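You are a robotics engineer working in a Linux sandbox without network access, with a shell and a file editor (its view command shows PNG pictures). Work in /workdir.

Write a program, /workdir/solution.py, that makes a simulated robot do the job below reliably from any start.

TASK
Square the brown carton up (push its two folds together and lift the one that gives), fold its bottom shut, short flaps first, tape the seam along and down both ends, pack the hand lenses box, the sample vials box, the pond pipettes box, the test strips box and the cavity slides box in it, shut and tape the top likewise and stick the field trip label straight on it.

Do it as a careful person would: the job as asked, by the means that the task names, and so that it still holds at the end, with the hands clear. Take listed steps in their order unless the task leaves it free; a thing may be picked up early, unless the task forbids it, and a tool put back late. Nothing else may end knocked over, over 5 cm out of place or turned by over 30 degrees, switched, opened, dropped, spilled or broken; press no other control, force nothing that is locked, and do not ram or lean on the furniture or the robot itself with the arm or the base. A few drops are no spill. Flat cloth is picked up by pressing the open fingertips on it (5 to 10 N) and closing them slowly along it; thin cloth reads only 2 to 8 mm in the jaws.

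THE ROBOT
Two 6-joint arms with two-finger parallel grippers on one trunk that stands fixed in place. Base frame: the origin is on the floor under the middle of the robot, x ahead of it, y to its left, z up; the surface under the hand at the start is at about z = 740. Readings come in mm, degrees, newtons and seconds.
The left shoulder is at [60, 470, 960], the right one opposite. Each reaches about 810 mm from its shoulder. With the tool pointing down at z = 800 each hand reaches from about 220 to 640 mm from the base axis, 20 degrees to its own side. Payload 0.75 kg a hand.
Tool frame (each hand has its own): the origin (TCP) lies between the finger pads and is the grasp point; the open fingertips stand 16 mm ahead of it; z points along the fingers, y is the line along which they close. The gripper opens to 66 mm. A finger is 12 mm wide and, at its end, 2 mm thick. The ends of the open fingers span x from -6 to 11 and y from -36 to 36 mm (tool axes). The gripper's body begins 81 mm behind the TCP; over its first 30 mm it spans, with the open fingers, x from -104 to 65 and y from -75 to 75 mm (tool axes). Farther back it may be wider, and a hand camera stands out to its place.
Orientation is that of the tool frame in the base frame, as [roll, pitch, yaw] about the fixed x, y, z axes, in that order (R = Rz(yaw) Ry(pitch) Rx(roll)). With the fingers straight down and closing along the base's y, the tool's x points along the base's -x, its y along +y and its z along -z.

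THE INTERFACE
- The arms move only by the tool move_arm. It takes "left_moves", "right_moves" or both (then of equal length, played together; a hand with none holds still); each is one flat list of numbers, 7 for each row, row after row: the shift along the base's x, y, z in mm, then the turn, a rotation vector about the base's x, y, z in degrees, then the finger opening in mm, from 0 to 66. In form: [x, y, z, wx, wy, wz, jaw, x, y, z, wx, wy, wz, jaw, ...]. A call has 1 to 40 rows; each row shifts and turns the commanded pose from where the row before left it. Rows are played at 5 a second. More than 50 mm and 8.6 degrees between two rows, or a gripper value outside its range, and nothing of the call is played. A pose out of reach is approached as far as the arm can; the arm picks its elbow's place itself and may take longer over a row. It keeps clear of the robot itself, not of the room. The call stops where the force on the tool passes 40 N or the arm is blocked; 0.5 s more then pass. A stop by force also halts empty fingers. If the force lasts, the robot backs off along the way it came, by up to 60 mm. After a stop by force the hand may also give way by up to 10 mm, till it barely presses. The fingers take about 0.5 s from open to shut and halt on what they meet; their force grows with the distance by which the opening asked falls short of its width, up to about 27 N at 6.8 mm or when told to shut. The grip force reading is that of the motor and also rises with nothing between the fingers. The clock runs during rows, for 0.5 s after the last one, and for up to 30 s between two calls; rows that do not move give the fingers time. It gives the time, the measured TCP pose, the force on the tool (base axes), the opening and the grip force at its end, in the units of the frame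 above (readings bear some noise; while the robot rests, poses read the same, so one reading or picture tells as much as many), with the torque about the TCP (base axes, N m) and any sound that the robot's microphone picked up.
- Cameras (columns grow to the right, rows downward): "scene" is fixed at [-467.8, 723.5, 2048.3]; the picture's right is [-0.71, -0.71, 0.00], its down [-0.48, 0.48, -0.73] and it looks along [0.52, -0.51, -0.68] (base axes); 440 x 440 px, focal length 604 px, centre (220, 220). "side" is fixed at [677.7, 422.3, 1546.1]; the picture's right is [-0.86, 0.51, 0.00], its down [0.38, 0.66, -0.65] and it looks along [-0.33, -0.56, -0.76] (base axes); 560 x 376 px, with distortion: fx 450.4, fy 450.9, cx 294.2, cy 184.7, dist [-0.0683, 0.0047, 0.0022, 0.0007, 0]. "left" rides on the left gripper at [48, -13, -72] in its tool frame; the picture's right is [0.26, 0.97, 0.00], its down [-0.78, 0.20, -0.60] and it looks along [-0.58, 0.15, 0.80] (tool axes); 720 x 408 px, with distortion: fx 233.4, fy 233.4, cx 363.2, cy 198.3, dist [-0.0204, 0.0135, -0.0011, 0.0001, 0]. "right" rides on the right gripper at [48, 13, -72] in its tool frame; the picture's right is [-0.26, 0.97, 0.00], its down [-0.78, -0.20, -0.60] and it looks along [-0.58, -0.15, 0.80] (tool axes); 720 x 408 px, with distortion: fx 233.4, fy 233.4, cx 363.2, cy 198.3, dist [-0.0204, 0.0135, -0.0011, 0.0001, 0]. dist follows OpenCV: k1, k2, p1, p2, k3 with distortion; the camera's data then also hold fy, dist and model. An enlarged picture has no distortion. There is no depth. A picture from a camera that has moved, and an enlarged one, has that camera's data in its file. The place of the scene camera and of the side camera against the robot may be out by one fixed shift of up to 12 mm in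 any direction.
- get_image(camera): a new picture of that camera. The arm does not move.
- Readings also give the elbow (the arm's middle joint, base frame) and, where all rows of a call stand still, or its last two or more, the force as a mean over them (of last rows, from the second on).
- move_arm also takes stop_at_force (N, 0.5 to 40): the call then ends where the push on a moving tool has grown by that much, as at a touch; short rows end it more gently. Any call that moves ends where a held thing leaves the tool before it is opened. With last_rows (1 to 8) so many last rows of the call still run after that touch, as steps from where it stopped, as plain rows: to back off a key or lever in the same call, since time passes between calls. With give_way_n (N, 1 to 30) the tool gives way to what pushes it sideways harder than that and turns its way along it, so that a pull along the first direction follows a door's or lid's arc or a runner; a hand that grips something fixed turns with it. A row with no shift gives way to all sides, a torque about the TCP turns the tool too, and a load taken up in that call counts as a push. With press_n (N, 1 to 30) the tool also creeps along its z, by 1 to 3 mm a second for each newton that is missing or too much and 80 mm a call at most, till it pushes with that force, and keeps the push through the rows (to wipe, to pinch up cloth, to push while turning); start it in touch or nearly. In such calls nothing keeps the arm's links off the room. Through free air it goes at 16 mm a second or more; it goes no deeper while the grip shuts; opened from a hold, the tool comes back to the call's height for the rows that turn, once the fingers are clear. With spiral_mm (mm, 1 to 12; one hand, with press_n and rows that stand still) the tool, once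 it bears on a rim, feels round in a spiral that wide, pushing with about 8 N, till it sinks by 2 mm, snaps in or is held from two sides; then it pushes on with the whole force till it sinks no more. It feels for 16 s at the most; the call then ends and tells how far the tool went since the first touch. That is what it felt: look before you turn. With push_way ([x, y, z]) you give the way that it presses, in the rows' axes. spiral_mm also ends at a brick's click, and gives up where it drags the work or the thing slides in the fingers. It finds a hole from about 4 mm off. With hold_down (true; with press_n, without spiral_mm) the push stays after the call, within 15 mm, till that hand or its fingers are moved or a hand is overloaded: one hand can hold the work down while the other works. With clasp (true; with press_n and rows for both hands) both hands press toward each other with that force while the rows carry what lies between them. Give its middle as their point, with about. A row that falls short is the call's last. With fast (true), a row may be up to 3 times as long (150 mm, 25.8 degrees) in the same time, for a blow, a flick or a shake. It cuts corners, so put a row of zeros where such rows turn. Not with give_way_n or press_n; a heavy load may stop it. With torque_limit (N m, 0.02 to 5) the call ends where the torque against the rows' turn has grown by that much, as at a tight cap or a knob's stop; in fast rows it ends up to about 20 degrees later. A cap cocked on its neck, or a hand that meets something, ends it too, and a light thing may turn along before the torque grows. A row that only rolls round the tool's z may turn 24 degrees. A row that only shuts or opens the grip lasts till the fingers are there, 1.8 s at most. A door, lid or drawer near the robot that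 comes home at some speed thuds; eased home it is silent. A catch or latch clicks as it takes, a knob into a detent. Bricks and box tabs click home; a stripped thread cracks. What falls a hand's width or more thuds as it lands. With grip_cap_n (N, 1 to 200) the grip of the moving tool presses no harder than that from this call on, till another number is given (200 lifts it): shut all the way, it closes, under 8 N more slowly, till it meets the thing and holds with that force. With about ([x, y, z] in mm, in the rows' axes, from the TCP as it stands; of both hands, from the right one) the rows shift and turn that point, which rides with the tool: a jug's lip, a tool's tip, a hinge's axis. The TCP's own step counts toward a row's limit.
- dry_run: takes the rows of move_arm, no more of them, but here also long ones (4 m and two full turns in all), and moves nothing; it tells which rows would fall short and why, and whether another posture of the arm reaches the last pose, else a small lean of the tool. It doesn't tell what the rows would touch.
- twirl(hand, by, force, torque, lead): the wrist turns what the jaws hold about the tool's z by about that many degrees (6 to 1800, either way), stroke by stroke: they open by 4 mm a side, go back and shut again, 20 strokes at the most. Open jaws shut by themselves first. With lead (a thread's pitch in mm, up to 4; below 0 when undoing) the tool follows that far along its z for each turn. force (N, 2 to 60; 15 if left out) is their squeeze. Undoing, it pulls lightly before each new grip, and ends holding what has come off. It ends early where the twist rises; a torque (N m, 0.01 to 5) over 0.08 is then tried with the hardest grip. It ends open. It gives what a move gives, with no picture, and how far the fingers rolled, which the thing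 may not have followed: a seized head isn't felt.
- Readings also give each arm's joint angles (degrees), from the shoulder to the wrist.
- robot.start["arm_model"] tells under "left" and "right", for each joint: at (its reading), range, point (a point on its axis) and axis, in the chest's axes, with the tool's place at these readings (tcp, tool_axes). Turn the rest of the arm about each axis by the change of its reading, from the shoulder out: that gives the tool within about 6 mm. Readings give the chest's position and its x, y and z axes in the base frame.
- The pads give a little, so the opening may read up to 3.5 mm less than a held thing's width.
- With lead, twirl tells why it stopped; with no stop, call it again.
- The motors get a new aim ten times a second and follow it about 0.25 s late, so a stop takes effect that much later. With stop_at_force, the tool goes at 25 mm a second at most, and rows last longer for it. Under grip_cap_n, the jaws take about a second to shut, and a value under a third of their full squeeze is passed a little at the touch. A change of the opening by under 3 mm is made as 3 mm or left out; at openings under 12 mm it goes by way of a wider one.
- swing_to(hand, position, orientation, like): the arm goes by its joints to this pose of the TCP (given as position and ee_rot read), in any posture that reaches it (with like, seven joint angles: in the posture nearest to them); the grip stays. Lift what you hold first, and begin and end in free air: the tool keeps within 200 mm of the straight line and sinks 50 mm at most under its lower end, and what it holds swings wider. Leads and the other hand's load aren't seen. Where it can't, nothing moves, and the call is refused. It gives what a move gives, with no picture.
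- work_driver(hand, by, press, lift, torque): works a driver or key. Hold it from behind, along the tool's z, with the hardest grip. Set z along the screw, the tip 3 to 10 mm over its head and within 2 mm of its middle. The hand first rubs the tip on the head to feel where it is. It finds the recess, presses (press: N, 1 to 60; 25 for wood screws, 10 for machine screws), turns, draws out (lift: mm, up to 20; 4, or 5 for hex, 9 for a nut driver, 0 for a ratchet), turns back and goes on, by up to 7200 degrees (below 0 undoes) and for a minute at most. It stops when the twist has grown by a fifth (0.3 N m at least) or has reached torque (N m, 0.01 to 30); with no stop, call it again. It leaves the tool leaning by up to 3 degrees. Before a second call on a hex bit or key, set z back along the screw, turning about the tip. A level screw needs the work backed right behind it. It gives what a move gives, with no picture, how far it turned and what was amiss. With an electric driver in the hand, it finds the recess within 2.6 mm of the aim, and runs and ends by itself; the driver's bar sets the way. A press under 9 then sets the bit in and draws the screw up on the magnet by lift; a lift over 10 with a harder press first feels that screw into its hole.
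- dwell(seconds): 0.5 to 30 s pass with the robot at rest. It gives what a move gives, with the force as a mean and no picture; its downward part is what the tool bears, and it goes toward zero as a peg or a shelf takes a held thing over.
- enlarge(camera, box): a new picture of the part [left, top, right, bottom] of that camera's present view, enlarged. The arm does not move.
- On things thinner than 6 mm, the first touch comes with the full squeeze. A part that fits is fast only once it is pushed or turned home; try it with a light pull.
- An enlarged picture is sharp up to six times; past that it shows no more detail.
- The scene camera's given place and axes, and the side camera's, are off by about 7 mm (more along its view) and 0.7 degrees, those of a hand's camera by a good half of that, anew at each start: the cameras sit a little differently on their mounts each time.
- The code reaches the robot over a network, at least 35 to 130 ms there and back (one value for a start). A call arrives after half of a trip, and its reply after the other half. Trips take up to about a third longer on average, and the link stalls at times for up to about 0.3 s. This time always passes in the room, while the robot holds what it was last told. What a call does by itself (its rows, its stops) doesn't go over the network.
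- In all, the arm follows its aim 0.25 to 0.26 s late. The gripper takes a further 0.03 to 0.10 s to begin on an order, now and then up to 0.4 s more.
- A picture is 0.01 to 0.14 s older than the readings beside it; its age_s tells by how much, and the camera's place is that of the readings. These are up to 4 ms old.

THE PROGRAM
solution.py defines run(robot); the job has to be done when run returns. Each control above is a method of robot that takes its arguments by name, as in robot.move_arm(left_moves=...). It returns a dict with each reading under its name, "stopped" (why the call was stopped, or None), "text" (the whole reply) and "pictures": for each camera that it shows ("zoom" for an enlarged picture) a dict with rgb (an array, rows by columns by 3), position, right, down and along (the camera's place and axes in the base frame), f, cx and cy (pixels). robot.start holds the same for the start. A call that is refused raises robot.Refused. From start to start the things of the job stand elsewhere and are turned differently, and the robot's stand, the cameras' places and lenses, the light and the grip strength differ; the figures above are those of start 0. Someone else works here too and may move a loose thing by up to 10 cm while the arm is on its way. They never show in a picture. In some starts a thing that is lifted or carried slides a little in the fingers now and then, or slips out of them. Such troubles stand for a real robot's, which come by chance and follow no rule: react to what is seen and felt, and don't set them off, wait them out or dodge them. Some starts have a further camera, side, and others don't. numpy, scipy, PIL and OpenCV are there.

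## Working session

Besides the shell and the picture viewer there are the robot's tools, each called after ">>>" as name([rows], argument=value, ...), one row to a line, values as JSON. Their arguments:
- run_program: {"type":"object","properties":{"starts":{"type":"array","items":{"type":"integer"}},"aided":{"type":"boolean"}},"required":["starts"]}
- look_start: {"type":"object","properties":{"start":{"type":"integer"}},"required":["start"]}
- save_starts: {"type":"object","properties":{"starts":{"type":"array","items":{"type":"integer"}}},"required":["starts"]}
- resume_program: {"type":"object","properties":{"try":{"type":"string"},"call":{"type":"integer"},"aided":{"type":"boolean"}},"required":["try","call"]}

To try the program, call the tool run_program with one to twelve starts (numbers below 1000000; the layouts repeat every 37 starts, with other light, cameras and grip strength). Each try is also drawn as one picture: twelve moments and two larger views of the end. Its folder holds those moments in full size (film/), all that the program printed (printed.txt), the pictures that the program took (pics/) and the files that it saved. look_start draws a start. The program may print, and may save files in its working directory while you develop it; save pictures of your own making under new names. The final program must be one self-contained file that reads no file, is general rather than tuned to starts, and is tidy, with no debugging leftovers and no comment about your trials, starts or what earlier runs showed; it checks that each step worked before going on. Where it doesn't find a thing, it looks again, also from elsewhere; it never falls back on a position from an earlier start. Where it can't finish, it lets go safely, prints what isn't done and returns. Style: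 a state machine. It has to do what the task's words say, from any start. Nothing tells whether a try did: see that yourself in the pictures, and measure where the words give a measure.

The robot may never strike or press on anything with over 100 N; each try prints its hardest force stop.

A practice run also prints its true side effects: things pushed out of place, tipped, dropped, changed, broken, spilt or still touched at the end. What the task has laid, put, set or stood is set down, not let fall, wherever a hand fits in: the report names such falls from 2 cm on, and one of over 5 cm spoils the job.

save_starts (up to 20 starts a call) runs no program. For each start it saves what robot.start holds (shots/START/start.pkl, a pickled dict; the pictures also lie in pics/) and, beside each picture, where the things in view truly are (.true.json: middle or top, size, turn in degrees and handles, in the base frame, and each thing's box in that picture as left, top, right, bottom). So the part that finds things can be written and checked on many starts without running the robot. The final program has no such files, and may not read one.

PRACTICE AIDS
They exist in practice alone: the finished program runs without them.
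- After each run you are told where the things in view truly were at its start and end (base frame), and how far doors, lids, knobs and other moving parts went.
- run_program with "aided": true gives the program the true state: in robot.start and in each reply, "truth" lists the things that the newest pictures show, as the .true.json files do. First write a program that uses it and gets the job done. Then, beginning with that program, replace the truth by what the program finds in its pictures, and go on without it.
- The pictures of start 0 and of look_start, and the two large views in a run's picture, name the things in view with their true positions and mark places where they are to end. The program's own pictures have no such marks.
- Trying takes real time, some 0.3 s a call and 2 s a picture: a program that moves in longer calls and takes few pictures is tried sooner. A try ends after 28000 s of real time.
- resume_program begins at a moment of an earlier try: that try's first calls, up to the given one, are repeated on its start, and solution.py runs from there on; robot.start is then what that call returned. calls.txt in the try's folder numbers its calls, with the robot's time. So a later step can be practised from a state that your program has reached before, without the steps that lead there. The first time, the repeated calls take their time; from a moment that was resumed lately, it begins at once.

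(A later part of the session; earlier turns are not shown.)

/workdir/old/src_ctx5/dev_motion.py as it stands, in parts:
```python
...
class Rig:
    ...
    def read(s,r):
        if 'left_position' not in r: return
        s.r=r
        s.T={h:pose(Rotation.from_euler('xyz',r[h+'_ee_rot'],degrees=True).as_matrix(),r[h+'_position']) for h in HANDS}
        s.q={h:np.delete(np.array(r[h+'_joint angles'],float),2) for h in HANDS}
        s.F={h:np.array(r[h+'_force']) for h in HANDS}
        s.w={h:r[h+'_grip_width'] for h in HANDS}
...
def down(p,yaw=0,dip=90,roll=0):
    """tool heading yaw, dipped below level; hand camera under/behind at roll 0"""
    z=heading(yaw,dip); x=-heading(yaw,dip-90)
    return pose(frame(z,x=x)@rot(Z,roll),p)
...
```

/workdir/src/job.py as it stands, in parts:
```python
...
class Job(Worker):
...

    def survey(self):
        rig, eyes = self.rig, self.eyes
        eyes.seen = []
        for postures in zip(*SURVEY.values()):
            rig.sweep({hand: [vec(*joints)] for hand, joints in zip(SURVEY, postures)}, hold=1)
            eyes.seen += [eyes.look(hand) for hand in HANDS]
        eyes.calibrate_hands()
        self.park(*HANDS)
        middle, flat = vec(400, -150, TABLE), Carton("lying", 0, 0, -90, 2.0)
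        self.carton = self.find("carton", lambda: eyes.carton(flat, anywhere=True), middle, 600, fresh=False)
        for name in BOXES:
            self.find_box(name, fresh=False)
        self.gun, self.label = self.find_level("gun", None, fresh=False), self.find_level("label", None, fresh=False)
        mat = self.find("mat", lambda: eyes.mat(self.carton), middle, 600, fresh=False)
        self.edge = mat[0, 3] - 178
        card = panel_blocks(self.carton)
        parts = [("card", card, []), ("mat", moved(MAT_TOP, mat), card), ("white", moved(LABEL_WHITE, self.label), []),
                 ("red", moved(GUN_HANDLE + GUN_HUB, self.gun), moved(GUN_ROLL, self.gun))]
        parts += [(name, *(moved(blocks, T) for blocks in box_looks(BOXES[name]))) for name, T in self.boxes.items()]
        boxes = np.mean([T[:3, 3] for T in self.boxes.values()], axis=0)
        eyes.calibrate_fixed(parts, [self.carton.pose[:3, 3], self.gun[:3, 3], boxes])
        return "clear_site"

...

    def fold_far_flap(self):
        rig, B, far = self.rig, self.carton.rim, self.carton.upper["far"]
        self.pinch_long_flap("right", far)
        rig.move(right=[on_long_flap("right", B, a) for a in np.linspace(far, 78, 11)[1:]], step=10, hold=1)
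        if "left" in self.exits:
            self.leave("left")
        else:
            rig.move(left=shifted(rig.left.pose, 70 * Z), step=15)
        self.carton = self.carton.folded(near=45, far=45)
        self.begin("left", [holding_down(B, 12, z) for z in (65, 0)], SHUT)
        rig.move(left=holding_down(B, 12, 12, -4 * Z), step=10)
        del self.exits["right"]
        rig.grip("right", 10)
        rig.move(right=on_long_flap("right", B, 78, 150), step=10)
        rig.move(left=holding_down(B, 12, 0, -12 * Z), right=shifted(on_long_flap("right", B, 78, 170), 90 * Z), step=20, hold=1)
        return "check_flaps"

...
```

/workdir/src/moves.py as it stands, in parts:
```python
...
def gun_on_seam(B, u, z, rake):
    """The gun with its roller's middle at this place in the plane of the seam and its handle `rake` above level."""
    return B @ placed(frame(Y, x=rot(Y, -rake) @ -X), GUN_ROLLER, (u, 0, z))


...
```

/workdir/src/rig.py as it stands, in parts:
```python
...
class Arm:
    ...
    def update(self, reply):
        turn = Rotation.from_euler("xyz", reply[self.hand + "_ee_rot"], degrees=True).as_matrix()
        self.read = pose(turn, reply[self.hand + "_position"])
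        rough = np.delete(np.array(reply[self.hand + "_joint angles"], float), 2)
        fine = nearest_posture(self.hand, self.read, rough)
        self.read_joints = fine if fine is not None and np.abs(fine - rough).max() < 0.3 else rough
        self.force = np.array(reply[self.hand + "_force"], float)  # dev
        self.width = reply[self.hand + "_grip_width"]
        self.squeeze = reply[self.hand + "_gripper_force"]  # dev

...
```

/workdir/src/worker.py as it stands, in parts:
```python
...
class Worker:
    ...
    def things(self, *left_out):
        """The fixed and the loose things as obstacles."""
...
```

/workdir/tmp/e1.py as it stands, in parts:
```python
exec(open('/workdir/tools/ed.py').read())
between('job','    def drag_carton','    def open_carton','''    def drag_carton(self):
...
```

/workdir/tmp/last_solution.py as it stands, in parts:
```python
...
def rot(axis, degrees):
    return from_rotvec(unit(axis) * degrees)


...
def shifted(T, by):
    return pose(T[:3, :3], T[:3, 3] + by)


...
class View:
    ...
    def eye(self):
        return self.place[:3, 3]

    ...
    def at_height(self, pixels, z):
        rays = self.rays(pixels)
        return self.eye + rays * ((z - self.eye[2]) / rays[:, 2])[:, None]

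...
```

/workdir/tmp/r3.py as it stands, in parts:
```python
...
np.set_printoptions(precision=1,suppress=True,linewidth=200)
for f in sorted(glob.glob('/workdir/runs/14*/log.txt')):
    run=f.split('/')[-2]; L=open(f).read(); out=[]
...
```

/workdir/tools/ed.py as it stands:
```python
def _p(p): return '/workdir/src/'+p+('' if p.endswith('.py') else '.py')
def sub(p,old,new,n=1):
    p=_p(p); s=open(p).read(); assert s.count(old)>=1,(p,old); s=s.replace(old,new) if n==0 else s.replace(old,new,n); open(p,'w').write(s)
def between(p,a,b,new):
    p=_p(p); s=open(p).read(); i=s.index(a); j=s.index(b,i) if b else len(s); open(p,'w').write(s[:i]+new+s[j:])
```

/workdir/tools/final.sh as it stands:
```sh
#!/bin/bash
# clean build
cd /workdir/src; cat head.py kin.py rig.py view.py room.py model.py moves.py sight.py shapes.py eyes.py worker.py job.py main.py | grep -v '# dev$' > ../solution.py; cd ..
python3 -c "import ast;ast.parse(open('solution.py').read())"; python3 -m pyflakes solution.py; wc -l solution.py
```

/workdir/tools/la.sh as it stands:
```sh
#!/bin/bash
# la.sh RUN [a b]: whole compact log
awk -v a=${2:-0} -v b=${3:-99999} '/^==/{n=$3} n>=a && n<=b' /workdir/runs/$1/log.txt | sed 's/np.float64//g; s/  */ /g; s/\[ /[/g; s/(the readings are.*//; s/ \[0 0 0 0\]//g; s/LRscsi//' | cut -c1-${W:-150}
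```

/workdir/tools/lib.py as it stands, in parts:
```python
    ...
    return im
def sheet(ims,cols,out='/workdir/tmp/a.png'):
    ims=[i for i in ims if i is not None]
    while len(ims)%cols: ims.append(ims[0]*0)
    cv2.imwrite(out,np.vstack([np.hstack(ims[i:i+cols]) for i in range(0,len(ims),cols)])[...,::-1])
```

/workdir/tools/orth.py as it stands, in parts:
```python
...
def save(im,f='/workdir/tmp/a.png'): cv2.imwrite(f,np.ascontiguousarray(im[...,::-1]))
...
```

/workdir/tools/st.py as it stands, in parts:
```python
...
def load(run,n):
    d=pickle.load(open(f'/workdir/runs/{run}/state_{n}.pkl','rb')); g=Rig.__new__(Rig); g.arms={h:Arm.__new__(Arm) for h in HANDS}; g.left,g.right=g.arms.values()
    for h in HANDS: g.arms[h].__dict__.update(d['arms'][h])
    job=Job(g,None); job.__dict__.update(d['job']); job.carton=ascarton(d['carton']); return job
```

```bash
cd /workdir; W=170 tools/la.sh 146_start123 1086 1130 | grep -v "^ miss" | head -30; cp -r src old/src_ctx17b; cat src/moves.py | sed -n 1,78p
```

```text
== tape_seam 1086 t0
 dip 27.5
1088 t1436 r p[362.1 -170.9 1086.5] e[-0.5 1. 5.4] F[5. 6. 6.] w21.8 heard=rip
1089 t1438 r p[357.3 -231.1 1074.1] e[-1.9 2.7 6.1] F[5. 5. 7.] w21.8 heard=rip
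1090 t1441 r p[353.4 -300.1 1055.9] e[-0.2 2.5 7.4] F[6. 4. 4.] w21.8 heard=rip
1091 t1443 r p[347.1 -360.5 1030.7] e[0.6 2.6 4.8] F[1. 2. 6.] w22.2 heard=rip, rip
1092 t1446 r p[342. -417.8 994.5] e[0.8 1.6 -0.2] F[1. 1. 4.] w22.6 heard=rip
1093 t1448 r p[338.3 -469.4 955.2] e[0.6 -0.5 -0.7] F[-3. 5. 3.] w22.6 heard=rip, rip
== tape_right_wall 1094 t1450
 hang #1099  235 0.65 d0.7 [22.6 5.6 4. 13.1 2.9] | true [22.5 5.9] roller err [1.4 0.5 2.5]
 C #1103  285 0.77 d1.2 up [372.7 -173.1 -95.3 87.2] [90 90 90 90] | err [-0.3 2. -0.6 -0.2] [90 90 90 90] 
1105 t1462 r p[333.3 -500.1 935.6] e[0.2 0.7 -0.9] F[-3. 5. 2.] w22.6 heard=rip
1109 t1470 l p[382.7 -51.8 806.8] e[14.6 11.1 -5.6] F[-5. 13. 4.] w0.0 r p[330.3 -518.4 902.5] e[0.3 -7.2 -4. ] F[1. -8. -3.] w22.6 heard=rip
1110 t1471 l p[382.5 -52.2 806.9] e[14.4 10.8 -5.6] F[-4. 12. 3.] w0.0 r p[331.6 -501.9 913.6] e[1. -6.7 -1.6] F[3. -9. -10.] w22.6 heard=rip, snap, rip
1111 t1474 l p[382.6 -52.4 806.9] e[12.2 8.8 -5. ] F[-3. 9. 3.] w0.0 r p[334. -458.6 966.1] e[-1.3 -5.5 -2.6] F[5. -7. -7.] w22.6 heard=rip, rip
1112 t1476 l p[383.3 -52.6 807.1] e[9.4 6.2 -4. ] F[-1. 6. 4.] w0.0 r p[339.4 -412.4 1000. ] e[-0.7 -7.3 -3.2] F[1. -5. -8.] w22.6 heard=rip, snap
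== put_gun_back 1115 t1482
 red tape gun #1124  345 0.66 d1.0 [472.6 -557.1 769. 7.8] | err [0.7 2.6 0. 0. ] 
== check_tape 1124 t0
 C #1134 scsi 546 0.71 d0.7 up [376.4 -174.7 -95.5 84.6] [90 90 90 90] | err [1.7 1.3 0.2 -2.8] [90 90 90 90] 
 tape 47 48 47 47 47 47 48 50 69 77 78 78 79 78 77 77 77 76 76 20 20 20 20 20 21 23 64 65 65 65 63 65 69


BOX_GRIP_N, GUN_SWING_N, FULL_GRIP_N, LABEL_JAW = 12, 15, 200, 32.0


def pushing(hand, T, force, point=FINGERTIP):
    """The command with which the hand stands at T and exerts this force at a point of its tool frame."""
    return loaded(hand, T, (np.asarray(force, float), apply(T, point)))


def on_flat_carton(F, u, z=0.0, force=(0, 0, 0)):
    """The open right fingertips, upright on the middle line of the flat carton whose foot frame is F."""
    return pushing("right", F @ placed(frame(-Z, x=-Y), FINGERTIP, (u, 0, 2 * CARD + 6.5 + z)), force)


def chisel(hand, F, u, z, force=(0, 0, 0)):
    """A fingertip set against a fold of the lying carton, whose foot frame is F."""
    axes, tip = (aimed(0, 55, -90), FINGERTIP) if hand == "left" else (aimed(180, 55, 90), FINGERTIP - Y * OPEN / 2)
    return pushing(hand, F @ placed(axes, tip, (u, -25, z)), F[:3, :3] @ force, tip)


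def raised_fold(F, angle, push=0.0, bend=0.0, off=0.0):
    """The right fingertip in the fold that gives, at this angle of the end wall, pushing toward the other fold."""
    out, onward = rot(Y, -angle) @ X, rot(Y, -angle) @ Z
    u, _, z = vec(LONG / 2, 0, CARD) + out * (SHORT + off)
    toward = -unit(X * LONG + out * SHORT) if not bend else -out
    return chisel("right", F, u, z, toward * push + onward * bend)


def clasp(hand, C, grip, dip=0.0, force=0.0, off=0.0):
    """Both fingertips on an end wall of the carton, whose middle frame is C; grip is their place and roll."""
    v, w, roll = grip
    inward = -SIDE[hand] * X
    axes = rot(Z, SIDE[hand] * dip) @ frame(inward, x=-Y) @ rot(Z, SIDE[hand] * roll)
    T = C @ placed(axes, FINGERTIP, vec(0, v, w) - inward * (LONG / 2 + CARD + off))
    return pushing(hand, T, C[:3, :3] @ inward * force)


def on_flap_top(B, angle, radius=50.0):
    """The right jaws round the free edge of the upper left short flap; B is the rim frame."""
    return B @ pose(rot(Y, angle), (-LONG / 2 - 2, 0, -CARD)) @ placed(frame(-Z, x=-Y), FINGERTIP, (0, 0, radius))


def on_left_flap(B, angle, off=0.0, force=0.0):
    """The left fingertips on the outer face of the upper left short flap."""
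    flap = rot(Y, angle)
    at = vec(-LONG / 2 - 2, 0, -CARD) + flap @ vec(-2 - off, 0, 46)
    axes = aimed(0, np.interp(angle, [-50, 0, 90], [15, 25, 42]))
    return pushing("left", B @ placed(axes, FINGERTIP, at), B[:3, :3] @ flap @ X * force)


def wedge(B, u, z, force=(0, 0, 0), w=19.0, lean=5.0):
    """The open right fingers, upright between the short flaps, with the right tip at this place."""
    tip = FINGERTIP - Y * OPEN / 2
    return pushing("right", B @ placed(rot(X, -lean) @ frame(-Z, x=-Y), tip, (u, w, z)), B[:3, :3] @ force, tip)


def on_right_flap(B, angle, w, off=0.0, force=0.0):
    """The right tip of the wedge on the upper right short flap: on its free edge while that leans outward."""
    flap = rot(Y, -angle)
    point = vec(2 + off, 0, FLAP if angle < 0 else FLAP - 16)
    u, _, z = vec(LONG / 2 + 2, 0, -CARD - 18 * (angle < 0)) + flap @ point
    return wedge(B, u, z, rot(Y, -max(angle, 0)) @ X * -force, w)


def on_near_flap(B, angle, off=0.0, force=0.0):
    """The edge of the left fingers on the outer face of the near long flap."""
    flap, edge = rot(X, -angle), FINGERTIP + 5 * X
    at = vec(0, -SHORT / 2 - 2, 0) + flap @ vec(-50, -2 - off, 58)
    return pushing("left", B @ placed(frame(heading(0, 45), x=Y), edge, at), B[:3, :3] @ flap @ Y * force, edge)


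def on_long_flap(hand, B, angle, u=84.0, radius=52.0):
    """The jaws round the side edge of an upper long flap: the left hand's is the near one, the right hand's the far one."""
    hinge = B @ pose(rot(Z, 90 - 90 * SIDE[hand])) @ pose(rot(X, angle), (0, SHORT / 2 + 2, 0))
    return hinge @ placed(aimed(180, 15, 180), FINGERTIP, (u, 0, radius))
```

```bash
cd /workdir; tools/final.sh; grep -n -i "start\b\|trial\|run \|runs\|earlier\|tuned\|todo\|debug\|log(\|peek\|DEV\|pickle\|open(" solution.py | head -20; awk 'length>135' solution.py | wc -l; awk '{ if (length>m) m=length } END {print m}' solution.py; python3 - <<'EOF'
import ast,re
s=open('/workdir/solution.py').read(); t=ast.parse(s)
names=set()
for n in ast.walk(t):
    if isinstance(n,(ast.FunctionDef,ast.ClassDef)): names.add(n.name)
for n in t.body:
    if isinstance(n,ast.Assign):
        for x in ast.walk(n.targets[0]):
            if isinstance(x,ast.Name): names.add(x.id)
attrs=set(re.findall(r'self\.(\w+)',s))
print('unused',[n for n in names|attrs if len(re.findall(r'\b'+n+r'\b',s))<2])
print('nodoc',[n.name for n in ast.walk(t) if isinstance(n,ast.FunctionDef) and not ast.get_docstring(n) and n.end_lineno-n.lineno>12])
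EOF
sed -n 1,20p solution.py; cat tools/tape2.py
```

```text
2732 solution.py
219:        self.restart()
229:    def restart(self):
269:        self.arms = {hand: Arm(hand, robot.start) for hand in HANDS}
303:                    arm.restart()
371:                    arm.restart()
585:def detours(hand, start, end):
596:        a, b = backed(start, back, up), backed(end, back, up)
597:        yield [start, a, b, end]
599:            yield [start, a, raised((a + b) / 2, by), b, end]
600:            yield [start, a, raised(a, by), raised(b, by), b, end]
602:            yield [start, a, raised(a, by), raised(PARKED[hand], by), raised(b, by), b, end]
605:def find_way(hand, start, end, on_tool, blocks):
610:    ends = [(forward(hand, q)[0][:3, 3], spare(q) - 3) for q in (start, end)]
619:    for way in detours(hand, start, end):
621:        steps = (q for a, b in zip([start] + way, way)
665:    """The carton: u runs along its front wall, v toward its top flaps, w toward its back wall."""
960:# log(red / green) and log(green / blue).
974:    return -np.diff(np.log(rgb + np.float32(8)), axis=-1)
1001:            found = ramp(np.log(smooth[..., :2].mean(-1) + 1), np.log(245), np.log(70))
1021:    start = (into[:, :3, :3] @ eye + into[:, :3, 3])[..., None]
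1
138
unused ['at_height']
nodoc ['improve', 'survey', 'fold_far_flap']
"""Sets up a carton, packs five boxes in it, tapes it shut and labels it."""
import collections
import contextlib
import itertools
import re

import cv2
import numpy as np
from scipy.spatial.transform import Rotation

X, Y, Z = np.eye(3)
SIDE = {"left": -1.0, "right": 1.0}
SHOULDER = {"left": np.array([60.0, 470.0, 960.0]), "right": np.array([60.0, -470.0, 960.0])}
UPPER_ARM, FOREARM, HAND = np.array([59.55, 0.0, 300.0]), 300.0, 199.8
JOINT_LOW = np.array([-175.0, -104.0, 2.0, -175.0, -105.0, -175.0])
JOINT_HIGH = np.array([175.0, 70.0, 178.0, 175.0, 126.0, 175.0])


def vec(*values):
    return np.array(values, float)
# tape2.py RUNGLOB : end walls, enlarged
exec(open('/workdir/tools/req.py').read().split("if __name__")[0])
ims=[]
for run,n,kind,a,e in queries(sys.argv[1],['tape']):
    c=ascarton(a[0]); B=c.rim; end=LONG/2+CARD+.5
    for cam,s in (('left',-1),('right',1)):
        v=[v for v in e.seen if v.cam==cam][-1]
        P=np.array([[(s*(end-max(z-2.5,0)),w,min(z,2.5)) for w in np.arange(-60,60,.4)] for z in np.arange(30,-98,-.4)])
        im=sample(v.rgb,v.project(apply(B,P.reshape(-1,3)))).reshape(*P.shape[:2],3).astype(float)
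        im=np.clip((im/np.median(im[100:280,:20],axis=(0,1))-1)*250+150,0,255).astype('uint8').copy()
        for z in range(0,-91,-10): im[int((30-z)/.4),:8]=0
        cv2.putText(im,f'{run} {cam}',(10,12),0,.4,(0,0,0)); ims.append(im)
sheet(ims,4)
python3.13: No module named pyflakes
```

```bash
cd /workdir; grep -n "at_height" src/*.py tools/*.py | head; grep -n "def at_height" -B1 -A6 src/view.py; awk 'length>135' solution.py; grep -n "^ *#\|  # " solution.py | cut -c1-170; grep -n "def facing_end_wall" -A6 src/moves.py; ls runs/145_start123/pics | sed -n 1,5p; ls runs/145_start123/pics | grep -c png; head -3 runs/145_start123/calls.txt; df -h /workdir | tail -1
```

```text
src/view.py:48:    def at_height(self, pixels, z):
47-
48:    def at_height(self, pixels, z):
49-        rays = self.rays(pixels)
50-        return self.eye + rays * ((z - self.eye[2]) / rays[:, 2])[:, None]
51-
52-    def sees(self, pixels, border=1):
53-        u, v = pixels[..., 0], pixels[..., 1]
54-        return (u >= border) & (v >= border) & (u <= self.width - 1 - border) & (v <= self.height - 1 - border)
        return shifted(gun_on_seam(B, u, z, rake), self.aside * B[:3, 1]), B[:3, :3] @ rot(Y, way) @ X * (push + self.firmer * (push > 0))
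647:SPLAYED = -35.0  # The left top flap is seen edge-on or in glare, so the hands allow for it at this angle as well.
959:# Hue and its leeway (degrees), and the least saturation in plain light and in glare, in the plane of
960:# log(red / green) and log(green / blue).
1734:    # After a step that has not worked
1865:    # The flat carton
2069:    # The boxes
2304:    # Shutting the upper end
2414:    # The tape
2630:    # The label
207:def facing_end_wall(hand, B):
208-    """The hand with its camera on the end wall of its own side and on the seam."""
209-    return B @ pose(rot(Z, 90 - 90 * SIDE[hand])) @ placed(aimed(180, 48), (48, 13 * SIDE[hand], -72), (260, 0, 70))
000_left.json
000_left.png
000_right.json
000_right.png
000_scene.json
742
1 3.0 s move_arm
2 3.1 s get_image
3 3.2 s get_image
/dev/vda        252G   29G   53G  36% /
```

```bash
cd /workdir; cat > tmp/e.py <<'EOF'
exec(open('/workdir/tools/ed.py').read())
sub('view','''    def at_height(self, pixels, z):
        rays = self.rays(pixels)
        return self.eye + rays * ((z - self.eye[2]) / rays[:, 2])[:, None]

''','')
sub('job','''        return shifted(gun_on_seam(B, u, z, rake), self.aside * B[:3, 1]), B[:3, :3] @ rot(Y, way) @ X * (push + self.firmer * (push > 0))''',
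'''        force = B[:3, :3] @ rot(Y, way) @ X * (push + self.firmer * (push > 0))
        return shifted(gun_on_seam(B, u, z, rake), self.aside * B[:3, 1]), force''')
sub('job','''    def survey(self):
''','''    def survey(self):
        """Looks round with both hands, calibrates the arms and cameras from that, and finds all the things."""
''')
sub('job','''    def fold_far_flap(self):
''','''    def fold_far_flap(self):
        """Folds the far long flap by its edge; the left hand then takes over and holds both down."""
''')
EOF
python3 tmp/e.py; tools/final.sh 2>/dev/null; cat runs/145_start123/pics/000_left.json; ls runs/145_start123/pics | grep -v pkl | sed -n 200,206p
cat > tools/ends.py <<'EOF'
# ends.py RUNGLOB : for runs of the clean build: the hand pictures of each tape check, and the last fixed picture -> tmp/a.png
import sys,glob,json,numpy as np,cv2
from PIL import Image
rows=[]
for run in sorted(glob.glob('/workdir/runs/'+sys.argv[1]),key=lambda r:int(r.split('start')[-1])):
    found=[]
    for f in sorted(glob.glob(run+'/pics/*_right.json')+glob.glob(run+'/pics/*_left.json'),key=lambda f:int(f.split('/')[-1].split('_')[0])):
        d=json.load(open(f)); d=d.get('camera',d) if isinstance(d.get('camera'),dict) else d; a,p=np.array(d['along']),np.array(d['position']); s=1 if '_right' in f else -1
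        if s*a[1]>.85 and -.35<a[2]<-.02 and 860<p[2]<975 and d['down'][2]>.8: found.append((int(f.split('/')[-1].split('_')[0]),s,f[:-4]+'png'))
    pairs=[(l,r) for l,r in zip(found,found[1:]) if l[1]<0<r[1] and r[0]-l[0]<4]
    for l,r in pairs:
        ims=[]
        for n,s,f in (l,r):
            im=np.array(Image.open(f).convert('RGB'))[::-1,::-1][190:408,215:505].astype(float)
            im=np.clip(255*(im/255)**.75,0,255).astype('uint8').copy(); cv2.putText(im,f"{run.split('start')[-1]} #{n}",(2,12),0,.45,(0,255,0)); ims.append(im)
        rows.append(np.hstack(ims))
print(len(rows))
while len(rows)%2: rows.append(rows[0]*0)
Image.fromarray(np.vstack([np.hstack(rows[i:i+2]) for i in range(0,len(rows),2)])).save('/workdir/tmp/a.png')
EOF
python3 tools/ends.py '145_start11[13]'
```

```text
2731 solution.py
{"position": [288.3, 92.5, 1058.6], "right": [-0.2516, 0.9677, 0.0142], "down": [0.7833, 0.1951, 0.5901], "along": [0.5683, 0.1596, -0.8072], "f": 233.4, "cx": 363.2, "cy": 198.3, "fy": 233.4, "dist": [-0.0204, 0.0135, -0.0011, 0.0001, 0], "model": "radial", "age_s": 0.036}110_zoom.png
1110_right.json
1110_right.png
1111_zoom.json
1111_zoom.png
1112_zoom.json
1112_zoom.png
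4
```

View /workdir/tmp/a.png

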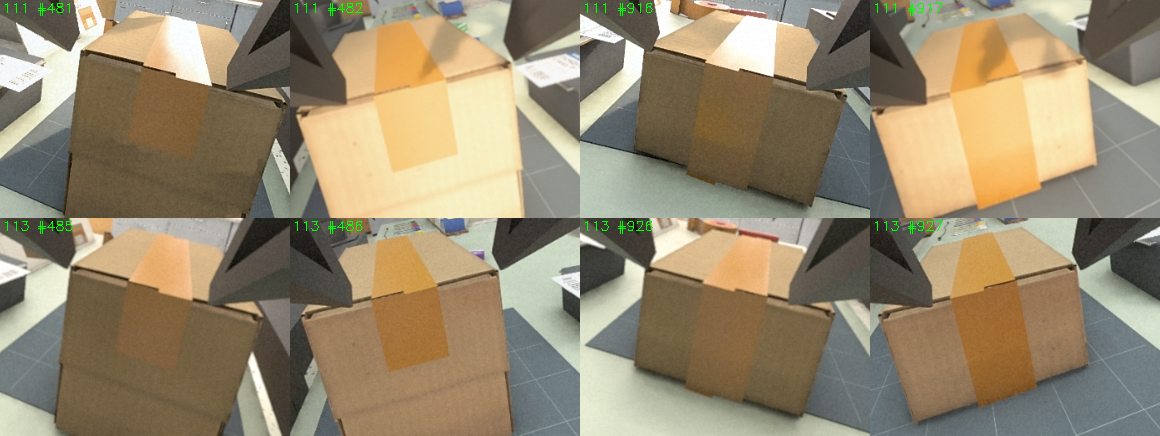

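>>> run_program(starts=[3708,3709,3711,3713,3716,3722])

```text
start 3708: the program ran to its end; ended at 1166 s after 824 calls; force stops 0; side effects: none; picture: runs/147_start3708/film.png
truly, at the start (base frame, mm): brown carton middle [390.0, -133.0, 743.0], turned -90.0 degrees; hand lenses box middle [283.0, 62.0, 756.0], turned -134.0 degrees; brown carton inside top [350.0, -133.0, 815.0], turned -90.0 degrees; sample vials box middle [438.0, 75.0, 757.0], turned 179.0 degrees; pond pipettes box middle [421.0, 240.0, 754.0], turned -88.0 degrees; test strips box middle [286.0, 250.0, 753.0], turned -109.0 degrees; cavity slides box middle [590.0, 115.0, 751.0], turned 120.0 degrees; field trip label middle [598.0, -108.0, 815.0], turned -90.0 degrees; brown carton left bottom flap middle [313.0, -98.0, 750.0], turned to 0.0 degrees (shut 90.0, open 0.0); brown carton front bottom flap middle [309.0, -133.0, 743.0], turned to 0.0 degrees (shut 90.0, open 0.0); brown carton left wall middle [390.0, -98.0, 750.0], turned to 2.0 degrees (shut 90.0, open 0.0); brown carton back bottom flap middle [309.0, -273.0, 752.0], turned to 0.0 degrees (shut 90.0, open 0.0); brown carton left top flap middle [467.0, -98.0, 750.0], turned to 0.0 degrees (shut 90.0, open 0.0); brown carton back wall middle [390.0, -273.0, 752.0], turned to 178.0 degrees (shut 90.0, open 0.0); brown carton front top flap middle [471.0, -133.0, 743.0], turned to 0.0 degrees (shut 90.0, open 0.0); brown carton back top flap middle [471.0, -273.0, 752.0], turned to 0.0 degrees (shut 90.0, open 0.0)
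truly, at the end (base frame, mm): brown carton middle [447.0, -153.0, 789.0], turned -94.0 degrees; hand lenses box middle [381.0, -116.0, 764.0], turned 176.0 degrees; brown carton inside top [375.0, -148.0, 749.0], turned -94.0 degrees; sample vials box middle [373.0, -187.0, 765.0], turned 176.0 degrees; pond pipettes box middle [376.0, -147.0, 796.0], turned 172.0 degrees; test strips box middle [367.0, -101.0, 794.0], turned 176.0 degrees; cavity slides box middle [355.0, -207.0, 794.0], turned 175.0 degrees; field trip label middle [407.0, -154.0, 837.0], turned -4.0 degrees; red tape gun middle [444.0, -521.0, 769.0], turned 9.0 degrees; brown carton right top flap middle [368.0, -222.0, 831.0], turned to 89.9 degrees (shut 90.0, open 0.0); brown carton right wall middle [367.0, -258.0, 789.0], turned to 87.2 degrees (shut 90.0, open 0.0); brown carton back top flap middle [339.0, -152.0, 834.0], turned to 90.2 degrees (shut 90.0, open 0.0); brown carton front top flap middle [411.0, -151.0, 834.0], turned to 90.2 degrees (shut 90.0, open 0.0)
truly, parts that move: brown carton left bottom flap turns from 90 (shut) to 0 (open) degrees: 0 at the start, 0 to 103.9 on the way, 89.7 at the end; brown carton front bottom flap turns from 90 (shut) to 0 (open) degrees: 0 at the start, -2.2 to 90.4 on the way, 90 at the end; brown carton left wall turns from 90 (shut) to 0 (open) degrees: 2 at the start, 2 to 135 on the way, 87.2 at the end; brown carton back bottom flap turns from 90 (shut) to 0 (open) degrees: 0 at the start, -9.1 to 90 on the way, 90 at the end; brown carton left top flap turns from 90 (shut) to 0 (open) degrees: 0 at the start, -59.2 to 109.2 on the way, 89.9 at the end; brown carton back wall turns from 90 (shut) to 0 (open) degrees: 178 at the start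, 45 to 178 on the way, 92.8 at the end; brown carton front top flap turns from 90 (shut) to 0 (open) degrees: 0 at the start, -99.5 to 90.2 on the way, 90.2 at the end; brown carton back top flap turns from 90 (shut) to 0 (open) degrees: 0 at the start, -72 to 90.4 on the way, 90.2 at the end
The job is done.

start 3709: the program ran to its end; ended at 1346 s after 938 calls; force stops 1, the hardest at 40 N; side effects: none; picture: runs/147_start3709/film.png
truly, at the start (base frame, mm): brown carton middle [371.0, -153.0, 743.0], turned -73.0 degrees; hand lenses box middle [351.0, 74.0, 756.0], turned -146.0 degrees; brown carton inside top [333.0, -164.0, 815.0], turned -73.0 degrees; sample vials box middle [476.0, 155.0, 757.0], turned -154.0 degrees; pond pipettes box middle [451.0, 321.0, 754.0], turned -28.0 degrees; test strips box middle [287.0, 205.0, 753.0], turned -30.0 degrees; cavity slides box middle [600.0, 100.0, 751.0], turned 0.0 degrees; field trip label middle [548.0, -73.0, 815.0], turned -93.0 degrees; brown carton back wall middle [412.0, -287.0, 752.0], turned to 178.0 degrees (shut 90.0, open 0.0); brown carton back bottom flap middle [334.0, -310.0, 752.0], turned to 0.0 degrees (shut 90.0, open 0.0); brown carton left wall middle [361.0, -119.0, 750.0], turned to 2.0 degrees (shut 90.0, open 0.0); brown carton front bottom flap middle [293.0, -176.0, 743.0], turned to 0.0 degrees (shut 90.0, open 0.0); brown carton left bottom flap middle [287.0, -141.0, 750.0], turned to 0.0 degrees (shut 90.0, open 0.0); brown carton back top flap middle [490.0, -263.0, 752.0], turned to 0.0 degrees (shut 90.0, open 0.0); brown carton front top flap middle [449.0, -129.0, 743.0], turned to 0.0 degrees (shut 90.0, open 0.0); brown carton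 left top flap middle [435.0, -97.0, 750.0], turned to 0.0 degrees (shut 90.0, open 0.0)
truly, at the end (base frame, mm): brown carton middle [420.0, -163.0, 789.0], turned -94.0 degrees; hand lenses box middle [349.0, -123.0, 764.0], turned 176.0 degrees; brown carton inside top [348.0, -158.0, 749.0], turned -94.0 degrees; sample vials box middle [342.0, -194.0, 765.0], turned 175.0 degrees; pond pipettes box middle [345.0, -157.0, 796.0], turned 175.0 degrees; test strips box middle [336.0, -108.0, 794.0], turned 176.0 degrees; cavity slides box middle [326.0, -211.0, 794.0], turned 176.0 degrees; field trip label middle [380.0, -162.0, 837.0], turned -4.0 degrees; red tape gun middle [372.0, -533.0, 769.0], turned 11.0 degrees; brown carton right top flap middle [341.0, -232.0, 831.0], turned to 90.0 degrees (shut 90.0, open 0.0); brown carton right wall middle [340.0, -267.0, 789.0], turned to 87.5 degrees (shut 90.0, open 0.0); brown carton back top flap middle [312.0, -161.0, 834.0], turned to 90.2 degrees (shut 90.0, open 0.0); brown carton front top flap middle [384.0, -160.0, 834.0], turned to 90.3 degrees (shut 90.0, open 0.0); brown carton back wall middle [276.0, -158.0, 789.0], turned to 92.5 degrees (shut 90.0, open 0.0)
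truly, parts that move: brown carton back wall turns from 90 (shut) to 0 (open) degrees: 178 at the start, 45 to 178 on the way, 92.5 at the end; brown carton back bottom flap turns from 90 (shut) to 0 (open) degrees: 0 at the start, -8.4 to 90.2 on the way, 90 at the end; brown carton left wall turns from 90 (shut) to 0 (open) degrees: 2 at the start, 2 to 135 on the way, 87.5 at the end; brown carton front bottom flap turns from 90 (shut) to 0 (open) degrees: 0 at the start, -3.4 to 90.4 on the way, 90 at the end; brown carton left bottom flap turns from 90 (shut) to 0 (open) degrees: 0 at the start, 0 to 106.5 on the way, 89.7 at the end; brown carton back top flap turns from 90 (shut) to 0 (open) degrees: 0 at the start, -63.2 to 90.3 on the way, 90.2 at the end; brown carton front top flap turns from 90 (shut) to 0 (open) degrees: 0 at the start, -101.6 to 90.3 on the way, 90.3 at the end; brown carton left top flap turns from 90 (shut) to 0 (open) degrees: 0 at the start, -58.9 to 109.2 on the way, 90 at the end
open_carton: a move fell short: stopped in row 8 (left hand): the force on the tool passed its limit at 40 N (the readings are from after the stop); the commanded pose is now the measured one
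open_carton: the carton has sprung back
pack_boxes: a move fell short: stopped in row 6 (right hand): the held thing left the tool; the commanded pose is now the measured one
The job is done.

start 3711: the program ran to its end; ended at 1223 s after 884 calls; force stops 0; side effects: none; picture: runs/147_start3711/film.png
truly, at the start (base frame, mm): brown carton middle [405.0, -237.0, 743.0], turned -108.0 degrees; hand lenses box middle [427.0, 16.0, 756.0], turned 73.0 degrees; brown carton inside top [367.0, -225.0, 815.0], turned -108.0 degrees; sample vials box middle [528.0, 55.0, 757.0], turned 52.0 degrees; pond pipettes box middle [455.0, 187.0, 754.0], turned -109.0 degrees; test strips box middle [348.0, -28.0, 753.0], turned 92.0 degrees; cavity slides box middle [264.0, 0.0, 751.0], turned 113.0 degrees; field trip label middle [679.0, -133.0, 815.0], turned -61.0 degrees; brown carton left wall middle [416.0, -203.0, 750.0], turned to 2.0 degrees (shut 90.0, open 0.0); brown carton back wall middle [362.0, -370.0, 752.0], turned to 178.0 degrees (shut 90.0, open 0.0); brown carton left bottom flap middle [342.0, -180.0, 750.0], turned to 0.0 degrees (shut 90.0, open 0.0); brown carton left top flap middle [489.0, -227.0, 750.0], turned to 0.0 degrees (shut 90.0, open 0.0); brown carton front bottom flap middle [327.0, -212.0, 743.0], turned to 0.0 degrees (shut 90.0, open 0.0); brown carton front top flap middle [482.0, -261.0, 743.0], turned to 0.0 degrees (shut 90.0, open 0.0); brown carton back bottom flap middle [285.0, -345.0, 752.0], turned to 0.0 degrees (shut 90.0, open 0.0); brown carton back top flap middle [440.0, -395.0, 752.0], turned to 0.0 degrees (shut 90.0, open 0.0)
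truly, at the end (base frame, mm): brown carton middle [451.0, -159.0, 789.0], turned -92.0 degrees; hand lenses box middle [384.0, -120.0, 765.0], turned 178.0 degrees; brown carton inside top [380.0, -157.0, 749.0], turned -92.0 degrees; sample vials box middle [381.0, -191.0, 765.0], turned 178.0 degrees; pond pipettes box middle [381.0, -156.0, 796.0], turned 174.0 degrees; test strips box middle [372.0, -109.0, 794.0], turned 178.0 degrees; cavity slides box middle [362.0, -210.0, 794.0], turned 177.0 degrees; field trip label middle [411.0, -159.0, 837.0], turned -1.0 degrees; brown carton right top flap middle [376.0, -231.0, 831.0], turned to 89.9 degrees (shut 90.0, open 0.0); brown carton back top flap middle [343.0, -162.0, 834.0], turned to 90.2 degrees (shut 90.0, open 0.0); brown carton right wall middle [376.0, -266.0, 789.0], turned to 87.5 degrees (shut 90.0, open 0.0); brown carton back wall middle [308.0, -160.0, 789.0], turned to 92.5 degrees (shut 90.0, open 0.0); brown carton front top flap middle [416.0, -158.0, 834.0], turned to 90.2 degrees (shut 90.0, open 0.0); brown carton left top flap middle [383.0, -89.0, 831.0], turned to 89.9 degrees (shut 90.0, open 0.0); brown carton back bottom flap middle [343.0, -162.0, 743.0], turned to 90.0 degrees (shut 90.0, open 0.0); brown carton front bottom flap middle [416.0, -158.0, 743.0], turned to 90.0 degrees (shut 90.0, open 0.0)
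truly, parts that move: brown carton left wall turns from 90 (shut) to 0 (open) degrees: 2 at the start, 2 to 135 on the way, 87.5 at the end; brown carton back wall turns from 90 (shut) to 0 (open) degrees: 178 at the start, 45 to 178 on the way, 92.5 at the end; brown carton left bottom flap turns from 90 (shut) to 0 (open) degrees: 0 at the start, 0 to 104.9 on the way, 89.7 at the end; brown carton left top flap turns from 90 (shut) to 0 (open) degrees: 0 at the start, -56.4 to 108.6 on the way, 89.9 at the end; brown carton front bottom flap turns from 90 (shut) to 0 (open) degrees: 0 at the start, -4 to 90.4 on the way, 90 at the end; brown carton front top flap turns from 90 (shut) to 0 (open) degrees: 0 at the start, -99 to 90.2 on the way, 90.2 at the end; brown carton back bottom flap turns from 90 (shut) to 0 (open) degrees: 0 at the start, -5.8 to 90.1 on the way, 90 at the end; brown carton back top flap turns from 90 (shut) to 0 (open) degrees: 0 at the start, -75.1 to 90.3 on the way, 90.2 at the end
pack_boxes: a move fell short: stopped in row 5 (right hand): the held thing left the tool; the commanded pose is now the measured one
The job is done.

start 3713: the program ran to its end; ended at 1146 s after 804 calls; force stops 0; side effects: none; picture: runs/147_start3713/film.png
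truly, at the start (base frame, mm): brown carton middle [389.0, -190.0, 743.0], turned -106.0 degrees; hand lenses box middle [329.0, 5.0, 756.0], turned -76.0 degrees; brown carton inside top [351.0, -179.0, 815.0], turned -106.0 degrees; sample vials box middle [505.0, 170.0, 757.0], turned -164.0 degrees; pond pipettes box middle [325.0, 234.0, 754.0], turned 23.0 degrees; test strips box middle [246.0, 144.0, 753.0], turned 14.0 degrees; cavity slides box middle [538.0, 14.0, 751.0], turned -99.0 degrees; field trip label middle [600.0, -123.0, 815.0], turned -90.0 degrees; brown carton left wall middle [399.0, -156.0, 750.0], turned to 2.0 degrees (shut 90.0, open 0.0); brown carton left bottom flap middle [324.0, -134.0, 750.0], turned to 0.0 degrees (shut 90.0, open 0.0); brown carton front bottom flap middle [311.0, -167.0, 743.0], turned to 0.0 degrees (shut 90.0, open 0.0); brown carton left top flap middle [473.0, -177.0, 750.0], turned to 0.0 degrees (shut 90.0, open 0.0); brown carton front top flap middle [467.0, -212.0, 743.0], turned to 0.0 degrees (shut 90.0, open 0.0); brown carton back wall middle [350.0, -324.0, 752.0], turned to 178.0 degrees (shut 90.0, open 0.0); brown carton back bottom flap middle [272.0, -301.0, 752.0], turned to 0.0 degrees (shut 90.0, open 0.0); brown carton back top flap middle [428.0, -347.0, 752.0], turned to 0.0 degrees (shut 90.0, open 0.0)
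truly, at the end (base frame, mm): brown carton middle [436.0, -155.0, 789.0], turned -92.0 degrees; hand lenses box middle [368.0, -115.0, 765.0], turned 176.0 degrees; brown carton inside top [364.0, -152.0, 749.0], turned -92.0 degrees; sample vials box middle [364.0, -182.0, 765.0], turned 177.0 degrees; pond pipettes box middle [363.0, -147.0, 794.0], turned 179.0 degrees; test strips box middle [355.0, -99.0, 794.0], turned 177.0 degrees; cavity slides box middle [350.0, -195.0, 794.0], turned 177.0 degrees; field trip label middle [395.0, -155.0, 837.0], turned -2.0 degrees; red tape gun middle [429.0, -618.0, 769.0], turned 0.0 degrees; brown carton right top flap middle [360.0, -226.0, 831.0], turned to 89.9 degrees (shut 90.0, open 0.0); brown carton right wall middle [359.0, -261.0, 789.0], turned to 88.1 degrees (shut 90.0, open 0.0); brown carton back top flap middle [328.0, -155.0, 834.0], turned to 90.2 degrees (shut 90.0, open 0.0); brown carton front top flap middle [400.0, -154.0, 834.0], turned to 90.3 degrees (shut 90.0, open 0.0); brown carton back wall middle [292.0, -154.0, 789.0], turned to 91.9 degrees (shut 90.0, open 0.0)
truly, parts that move: brown carton left wall turns from 90 (shut) to 0 (open) degrees: 2 at the start, 2 to 135 on the way, 88.1 at the end; brown carton left bottom flap turns from 90 (shut) to 0 (open) degrees: 0 at the start, 0 to 104.9 on the way, 89.7 at the end; brown carton front bottom flap turns from 90 (shut) to 0 (open) degrees: 0 at the start, -3.1 to 90.4 on the way, 90 at the end; brown carton left top flap turns from 90 (shut) to 0 (open) degrees: 0 at the start, -60.2 to 109 on the way, 89.9 at the end; brown carton front top flap turns from 90 (shut) to 0 (open) degrees: 0 at the start, -99.8 to 90.3 on the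 way, 90.3 at the end; brown carton back wall turns from 90 (shut) to 0 (open) degrees: 178 at the start, 45 to 178 on the way, 91.9 at the end; brown carton back bottom flap turns from 90 (shut) to 0 (open) degrees: 0 at the start, -10.3 to 90.2 on the way, 90 at the end; brown carton back top flap turns from 90 (shut) to 0 (open) degrees: 0 at the start, -65.2 to 90.3 on the way, 90.2 at the end
The job is done.

start 3716: the program ran to its end; ended at 1291 s after 993 calls; force stops 0; side effects: none; picture: runs/147_start3716/film.png
truly, at the start (base frame, mm): brown carton middle [469.0, -143.0, 743.0], turned -76.0 degrees; hand lenses box middle [455.0, 65.0, 756.0], turned 73.0 degrees; brown carton inside top [431.0, -153.0, 815.0], turned -76.0 degrees; sample vials box middle [407.0, 191.0, 757.0], turned -102.0 degrees; pond pipettes box middle [648.0, 90.0, 754.0], turned -134.0 degrees; test strips box middle [357.0, 71.0, 753.0], turned -47.0 degrees; cavity slides box middle [529.0, 150.0, 751.0], turned 174.0 degrees; field trip label middle [663.0, -109.0, 815.0], turned -89.0 degrees; brown carton left bottom flap middle [385.0, -129.0, 750.0], turned to 0.0 degrees (shut 90.0, open 0.0); brown carton front bottom flap middle [390.0, -164.0, 743.0], turned to 0.0 degrees (shut 90.0, open 0.0); brown carton left wall middle [460.0, -109.0, 750.0], turned to 2.0 degrees (shut 90.0, open 0.0); brown carton back bottom flap middle [425.0, -299.0, 752.0], turned to 0.0 degrees (shut 90.0, open 0.0); brown carton back wall middle [504.0, -279.0, 752.0], turned to 178.0 degrees (shut 90.0, open 0.0); brown carton right bottom flap middle [438.0, -332.0, 746.0], turned to -0.0 degrees (shut 90.0, open 0.0); brown carton left top flap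 middle [535.0, -90.0, 750.0], turned to 0.0 degrees (shut 90.0, open 0.0); brown carton front top flap middle [548.0, -123.0, 743.0], turned to 0.0 degrees (shut 90.0, open 0.0)
truly, at the end (base frame, mm): brown carton middle [441.0, -168.0, 789.0], turned -93.0 degrees; hand lenses box middle [368.0, -126.0, 765.0], turned 177.0 degrees; brown carton inside top [369.0, -165.0, 749.0], turned -93.0 degrees; sample vials box middle [364.0, -199.0, 765.0], turned 180.0 degrees; pond pipettes box middle [362.0, -167.0, 796.0], turned 177.0 degrees; test strips box middle [352.0, -112.0, 794.0], turned -3.0 degrees; cavity slides box middle [350.0, -219.0, 794.0], turned 177.0 degrees; field trip label middle [400.0, -169.0, 837.0], turned -4.0 degrees; brown carton right top flap middle [365.0, -238.0, 831.0], turned to 90.0 degrees (shut 90.0, open 0.0); brown carton right wall middle [364.0, -274.0, 789.0], turned to 88.3 degrees (shut 90.0, open 0.0); red tape gun middle [535.0, -525.0, 769.0], turned 11.0 degrees; brown carton back top flap middle [333.0, -167.0, 834.0], turned to 90.2 degrees (shut 90.0, open 0.0); brown carton front top flap middle [405.0, -167.0, 834.0], turned to 90.3 degrees (shut 90.0, open 0.0); brown carton back wall middle [297.0, -165.0, 789.0], turned to 91.7 degrees (shut 90.0, open 0.0)
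truly, parts that move: brown carton left bottom flap turns from 90 (shut) to 0 (open) degrees: 0 at the start, 0 to 105.6 on the way, 89.7 at the end; brown carton front bottom flap turns from 90 (shut) to 0 (open) degrees: 0 at the start, -3.4 to 90.4 on the way, 90 at the end; brown carton left wall turns from 90 (shut) to 0 (open) degrees: 2 at the start, 2 to 135 on the way, 88.3 at the end; brown carton back bottom flap turns from 90 (shut) to 0 (open) degrees: 0 at the start, -9.4 to 90.3 on the way, 90 at the end; brown carton back wall turns from 90 (shut) to 0 (open) degrees: 178 at the start, 45 to 178 on the way, 91.7 at the end; brown carton right bottom flap turns from 90 (shut) to 0 (open) degrees: -0 at the start, -0 to 113 on the way, 89.7 at the end; brown carton left top flap turns from 90 (shut) to 0 (open) degrees: 0 at the start, -59.6 to 108.5 on the way, 90 at the end; brown carton front top flap turns from 90 (shut) to 0 (open) degrees: 0 at the start, -93.8 to 90.4 on the way, 90.3 at the end
clear_site: the pond pipettes box is not in the jaws
drag_carton: the flat carton does not follow the hand
The job is done.

start 3722: the program ran to its end; ended at 1123 s after 811 calls; force stops 0; side effects: none; picture: runs/147_start3722/film.png
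truly, at the start (base frame, mm): brown carton middle [283.0, -213.0, 743.0], turned -81.0 degrees; hand lenses box middle [444.0, 207.0, 756.0], turned -114.0 degrees; brown carton inside top [244.0, -219.0, 815.0], turned -81.0 degrees; sample vials box middle [544.0, 71.0, 757.0], turned 55.0 degrees; pond pipettes box middle [551.0, -41.0, 754.0], turned 9.0 degrees; test strips box middle [308.0, 209.0, 753.0], turned -145.0 degrees; cavity slides box middle [376.0, 47.0, 751.0], turned -45.0 degrees; field trip label middle [571.0, -150.0, 815.0], turned -95.0 degrees; brown carton back top flap middle [386.0, -338.0, 752.0], turned to 0.0 degrees (shut 90.0, open 0.0); brown carton right top flap middle [388.0, -373.0, 746.0], turned to -0.0 degrees (shut 90.0, open 0.0); brown carton back wall middle [306.0, -351.0, 752.0], turned to 178.0 degrees (shut 90.0, open 0.0); brown carton right wall middle [311.0, -386.0, 746.0], turned to 2.0 degrees (shut 90.0, open 0.0); brown carton left top flap middle [354.0, -166.0, 750.0], turned to 0.0 degrees (shut 90.0, open 0.0); brown carton left wall middle [278.0, -178.0, 750.0], turned to 2.0 degrees (shut 90.0, open 0.0); brown carton back bottom flap middle [225.0, -364.0, 752.0], turned to 0.0 degrees (shut 90.0, open 0.0); brown carton right bottom flap middle [235.0, -398.0, 746.0], turned to -0.0 degrees (shut 90.0, open 0.0)
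truly, at the end (base frame, mm): brown carton middle [446.0, -150.0, 789.0], turned -91.0 degrees; hand lenses box middle [375.0, -113.0, 765.0], turned -180.0 degrees; brown carton inside top [375.0, -149.0, 749.0], turned -91.0 degrees; sample vials box middle [375.0, -183.0, 765.0], turned -180.0 degrees; pond pipettes box middle [375.0, -154.0, 796.0], turned 178.0 degrees; test strips box middle [362.0, -100.0, 794.0], turned 180.0 degrees; cavity slides box middle [358.0, -207.0, 794.0], turned 179.0 degrees; field trip label middle [406.0, -151.0, 836.0], turned 0.0 degrees; red tape gun middle [396.0, -603.0, 769.0], turned 3.0 degrees; brown carton right top flap middle [372.0, -224.0, 831.0], turned to 89.9 degrees (shut 90.0, open 0.0); brown carton right wall middle [373.0, -259.0, 789.0], turned to 87.2 degrees (shut 90.0, open 0.0); brown carton back top flap middle [338.0, -155.0, 834.0], turned to 90.2 degrees (shut 90.0, open 0.0); brown carton right bottom flap middle [372.0, -224.0, 747.0], turned to 89.7 degrees (shut 90.0, open 0.0); brown carton front top flap middle [411.0, -150.0, 834.0], turned to 90.2 degrees (shut 90.0, open 0.0); carton leaflet middle [676.0, -518.0, 873.0], turned -87.0 degrees; brown carton back wall middle [303.0, -155.0, 789.0], turned to 92.8 degrees (shut 90.0, open 0.0)
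truly, parts that move: brown carton back top flap turns from 90 (shut) to 0 (open) degrees: 0 at the start, -74.9 to 90.3 on the way, 90.2 at the end; brown carton right top flap turns from 90 (shut) to 0 (open) degrees: -0 at the start, -78.6 to 111.3 on the way, 89.9 at the end; brown carton back wall turns from 90 (shut) to 0 (open) degrees: 178 at the start, 45 to 178 on the way, 92.8 at the end; brown carton right wall turns from 90 (shut) to 0 (open) degrees: 2 at the start, 2 to 135 on the way, 87.2 at the end; brown carton left top flap turns from 90 (shut) to 0 (open) degrees: 0 at the start, -61.4 to 108.5 on the way, 89.9 at the end; brown carton left wall turns from 90 (shut) to 0 (open) degrees: 2 at the start, 2 to 135 on the way, 87.2 at the end; brown carton back bottom flap turns from 90 (shut) to 0 (open) degrees: 0 at the start, -9.3 to 90.2 on the way, 90 at the end; brown carton right bottom flap turns from 90 (shut) to 0 (open) degrees: -0 at the start, -0 to 113.2 on the way, 89.7 at the end
The job is done.
```

```bash
cd /workdir; cp solution.py old/final_147.py; python3 tools/ends.py '147_*'; ls runs/147_start3708/film
```

```text
12
00_0s.png
01_45s.png
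02_87s.png
03_128s.png
04_184s.png
05_255s.png
06_398s.png
07_557s.png
08_732s.png
09_858s.png
10_1005s.png
11_1166s.png
```

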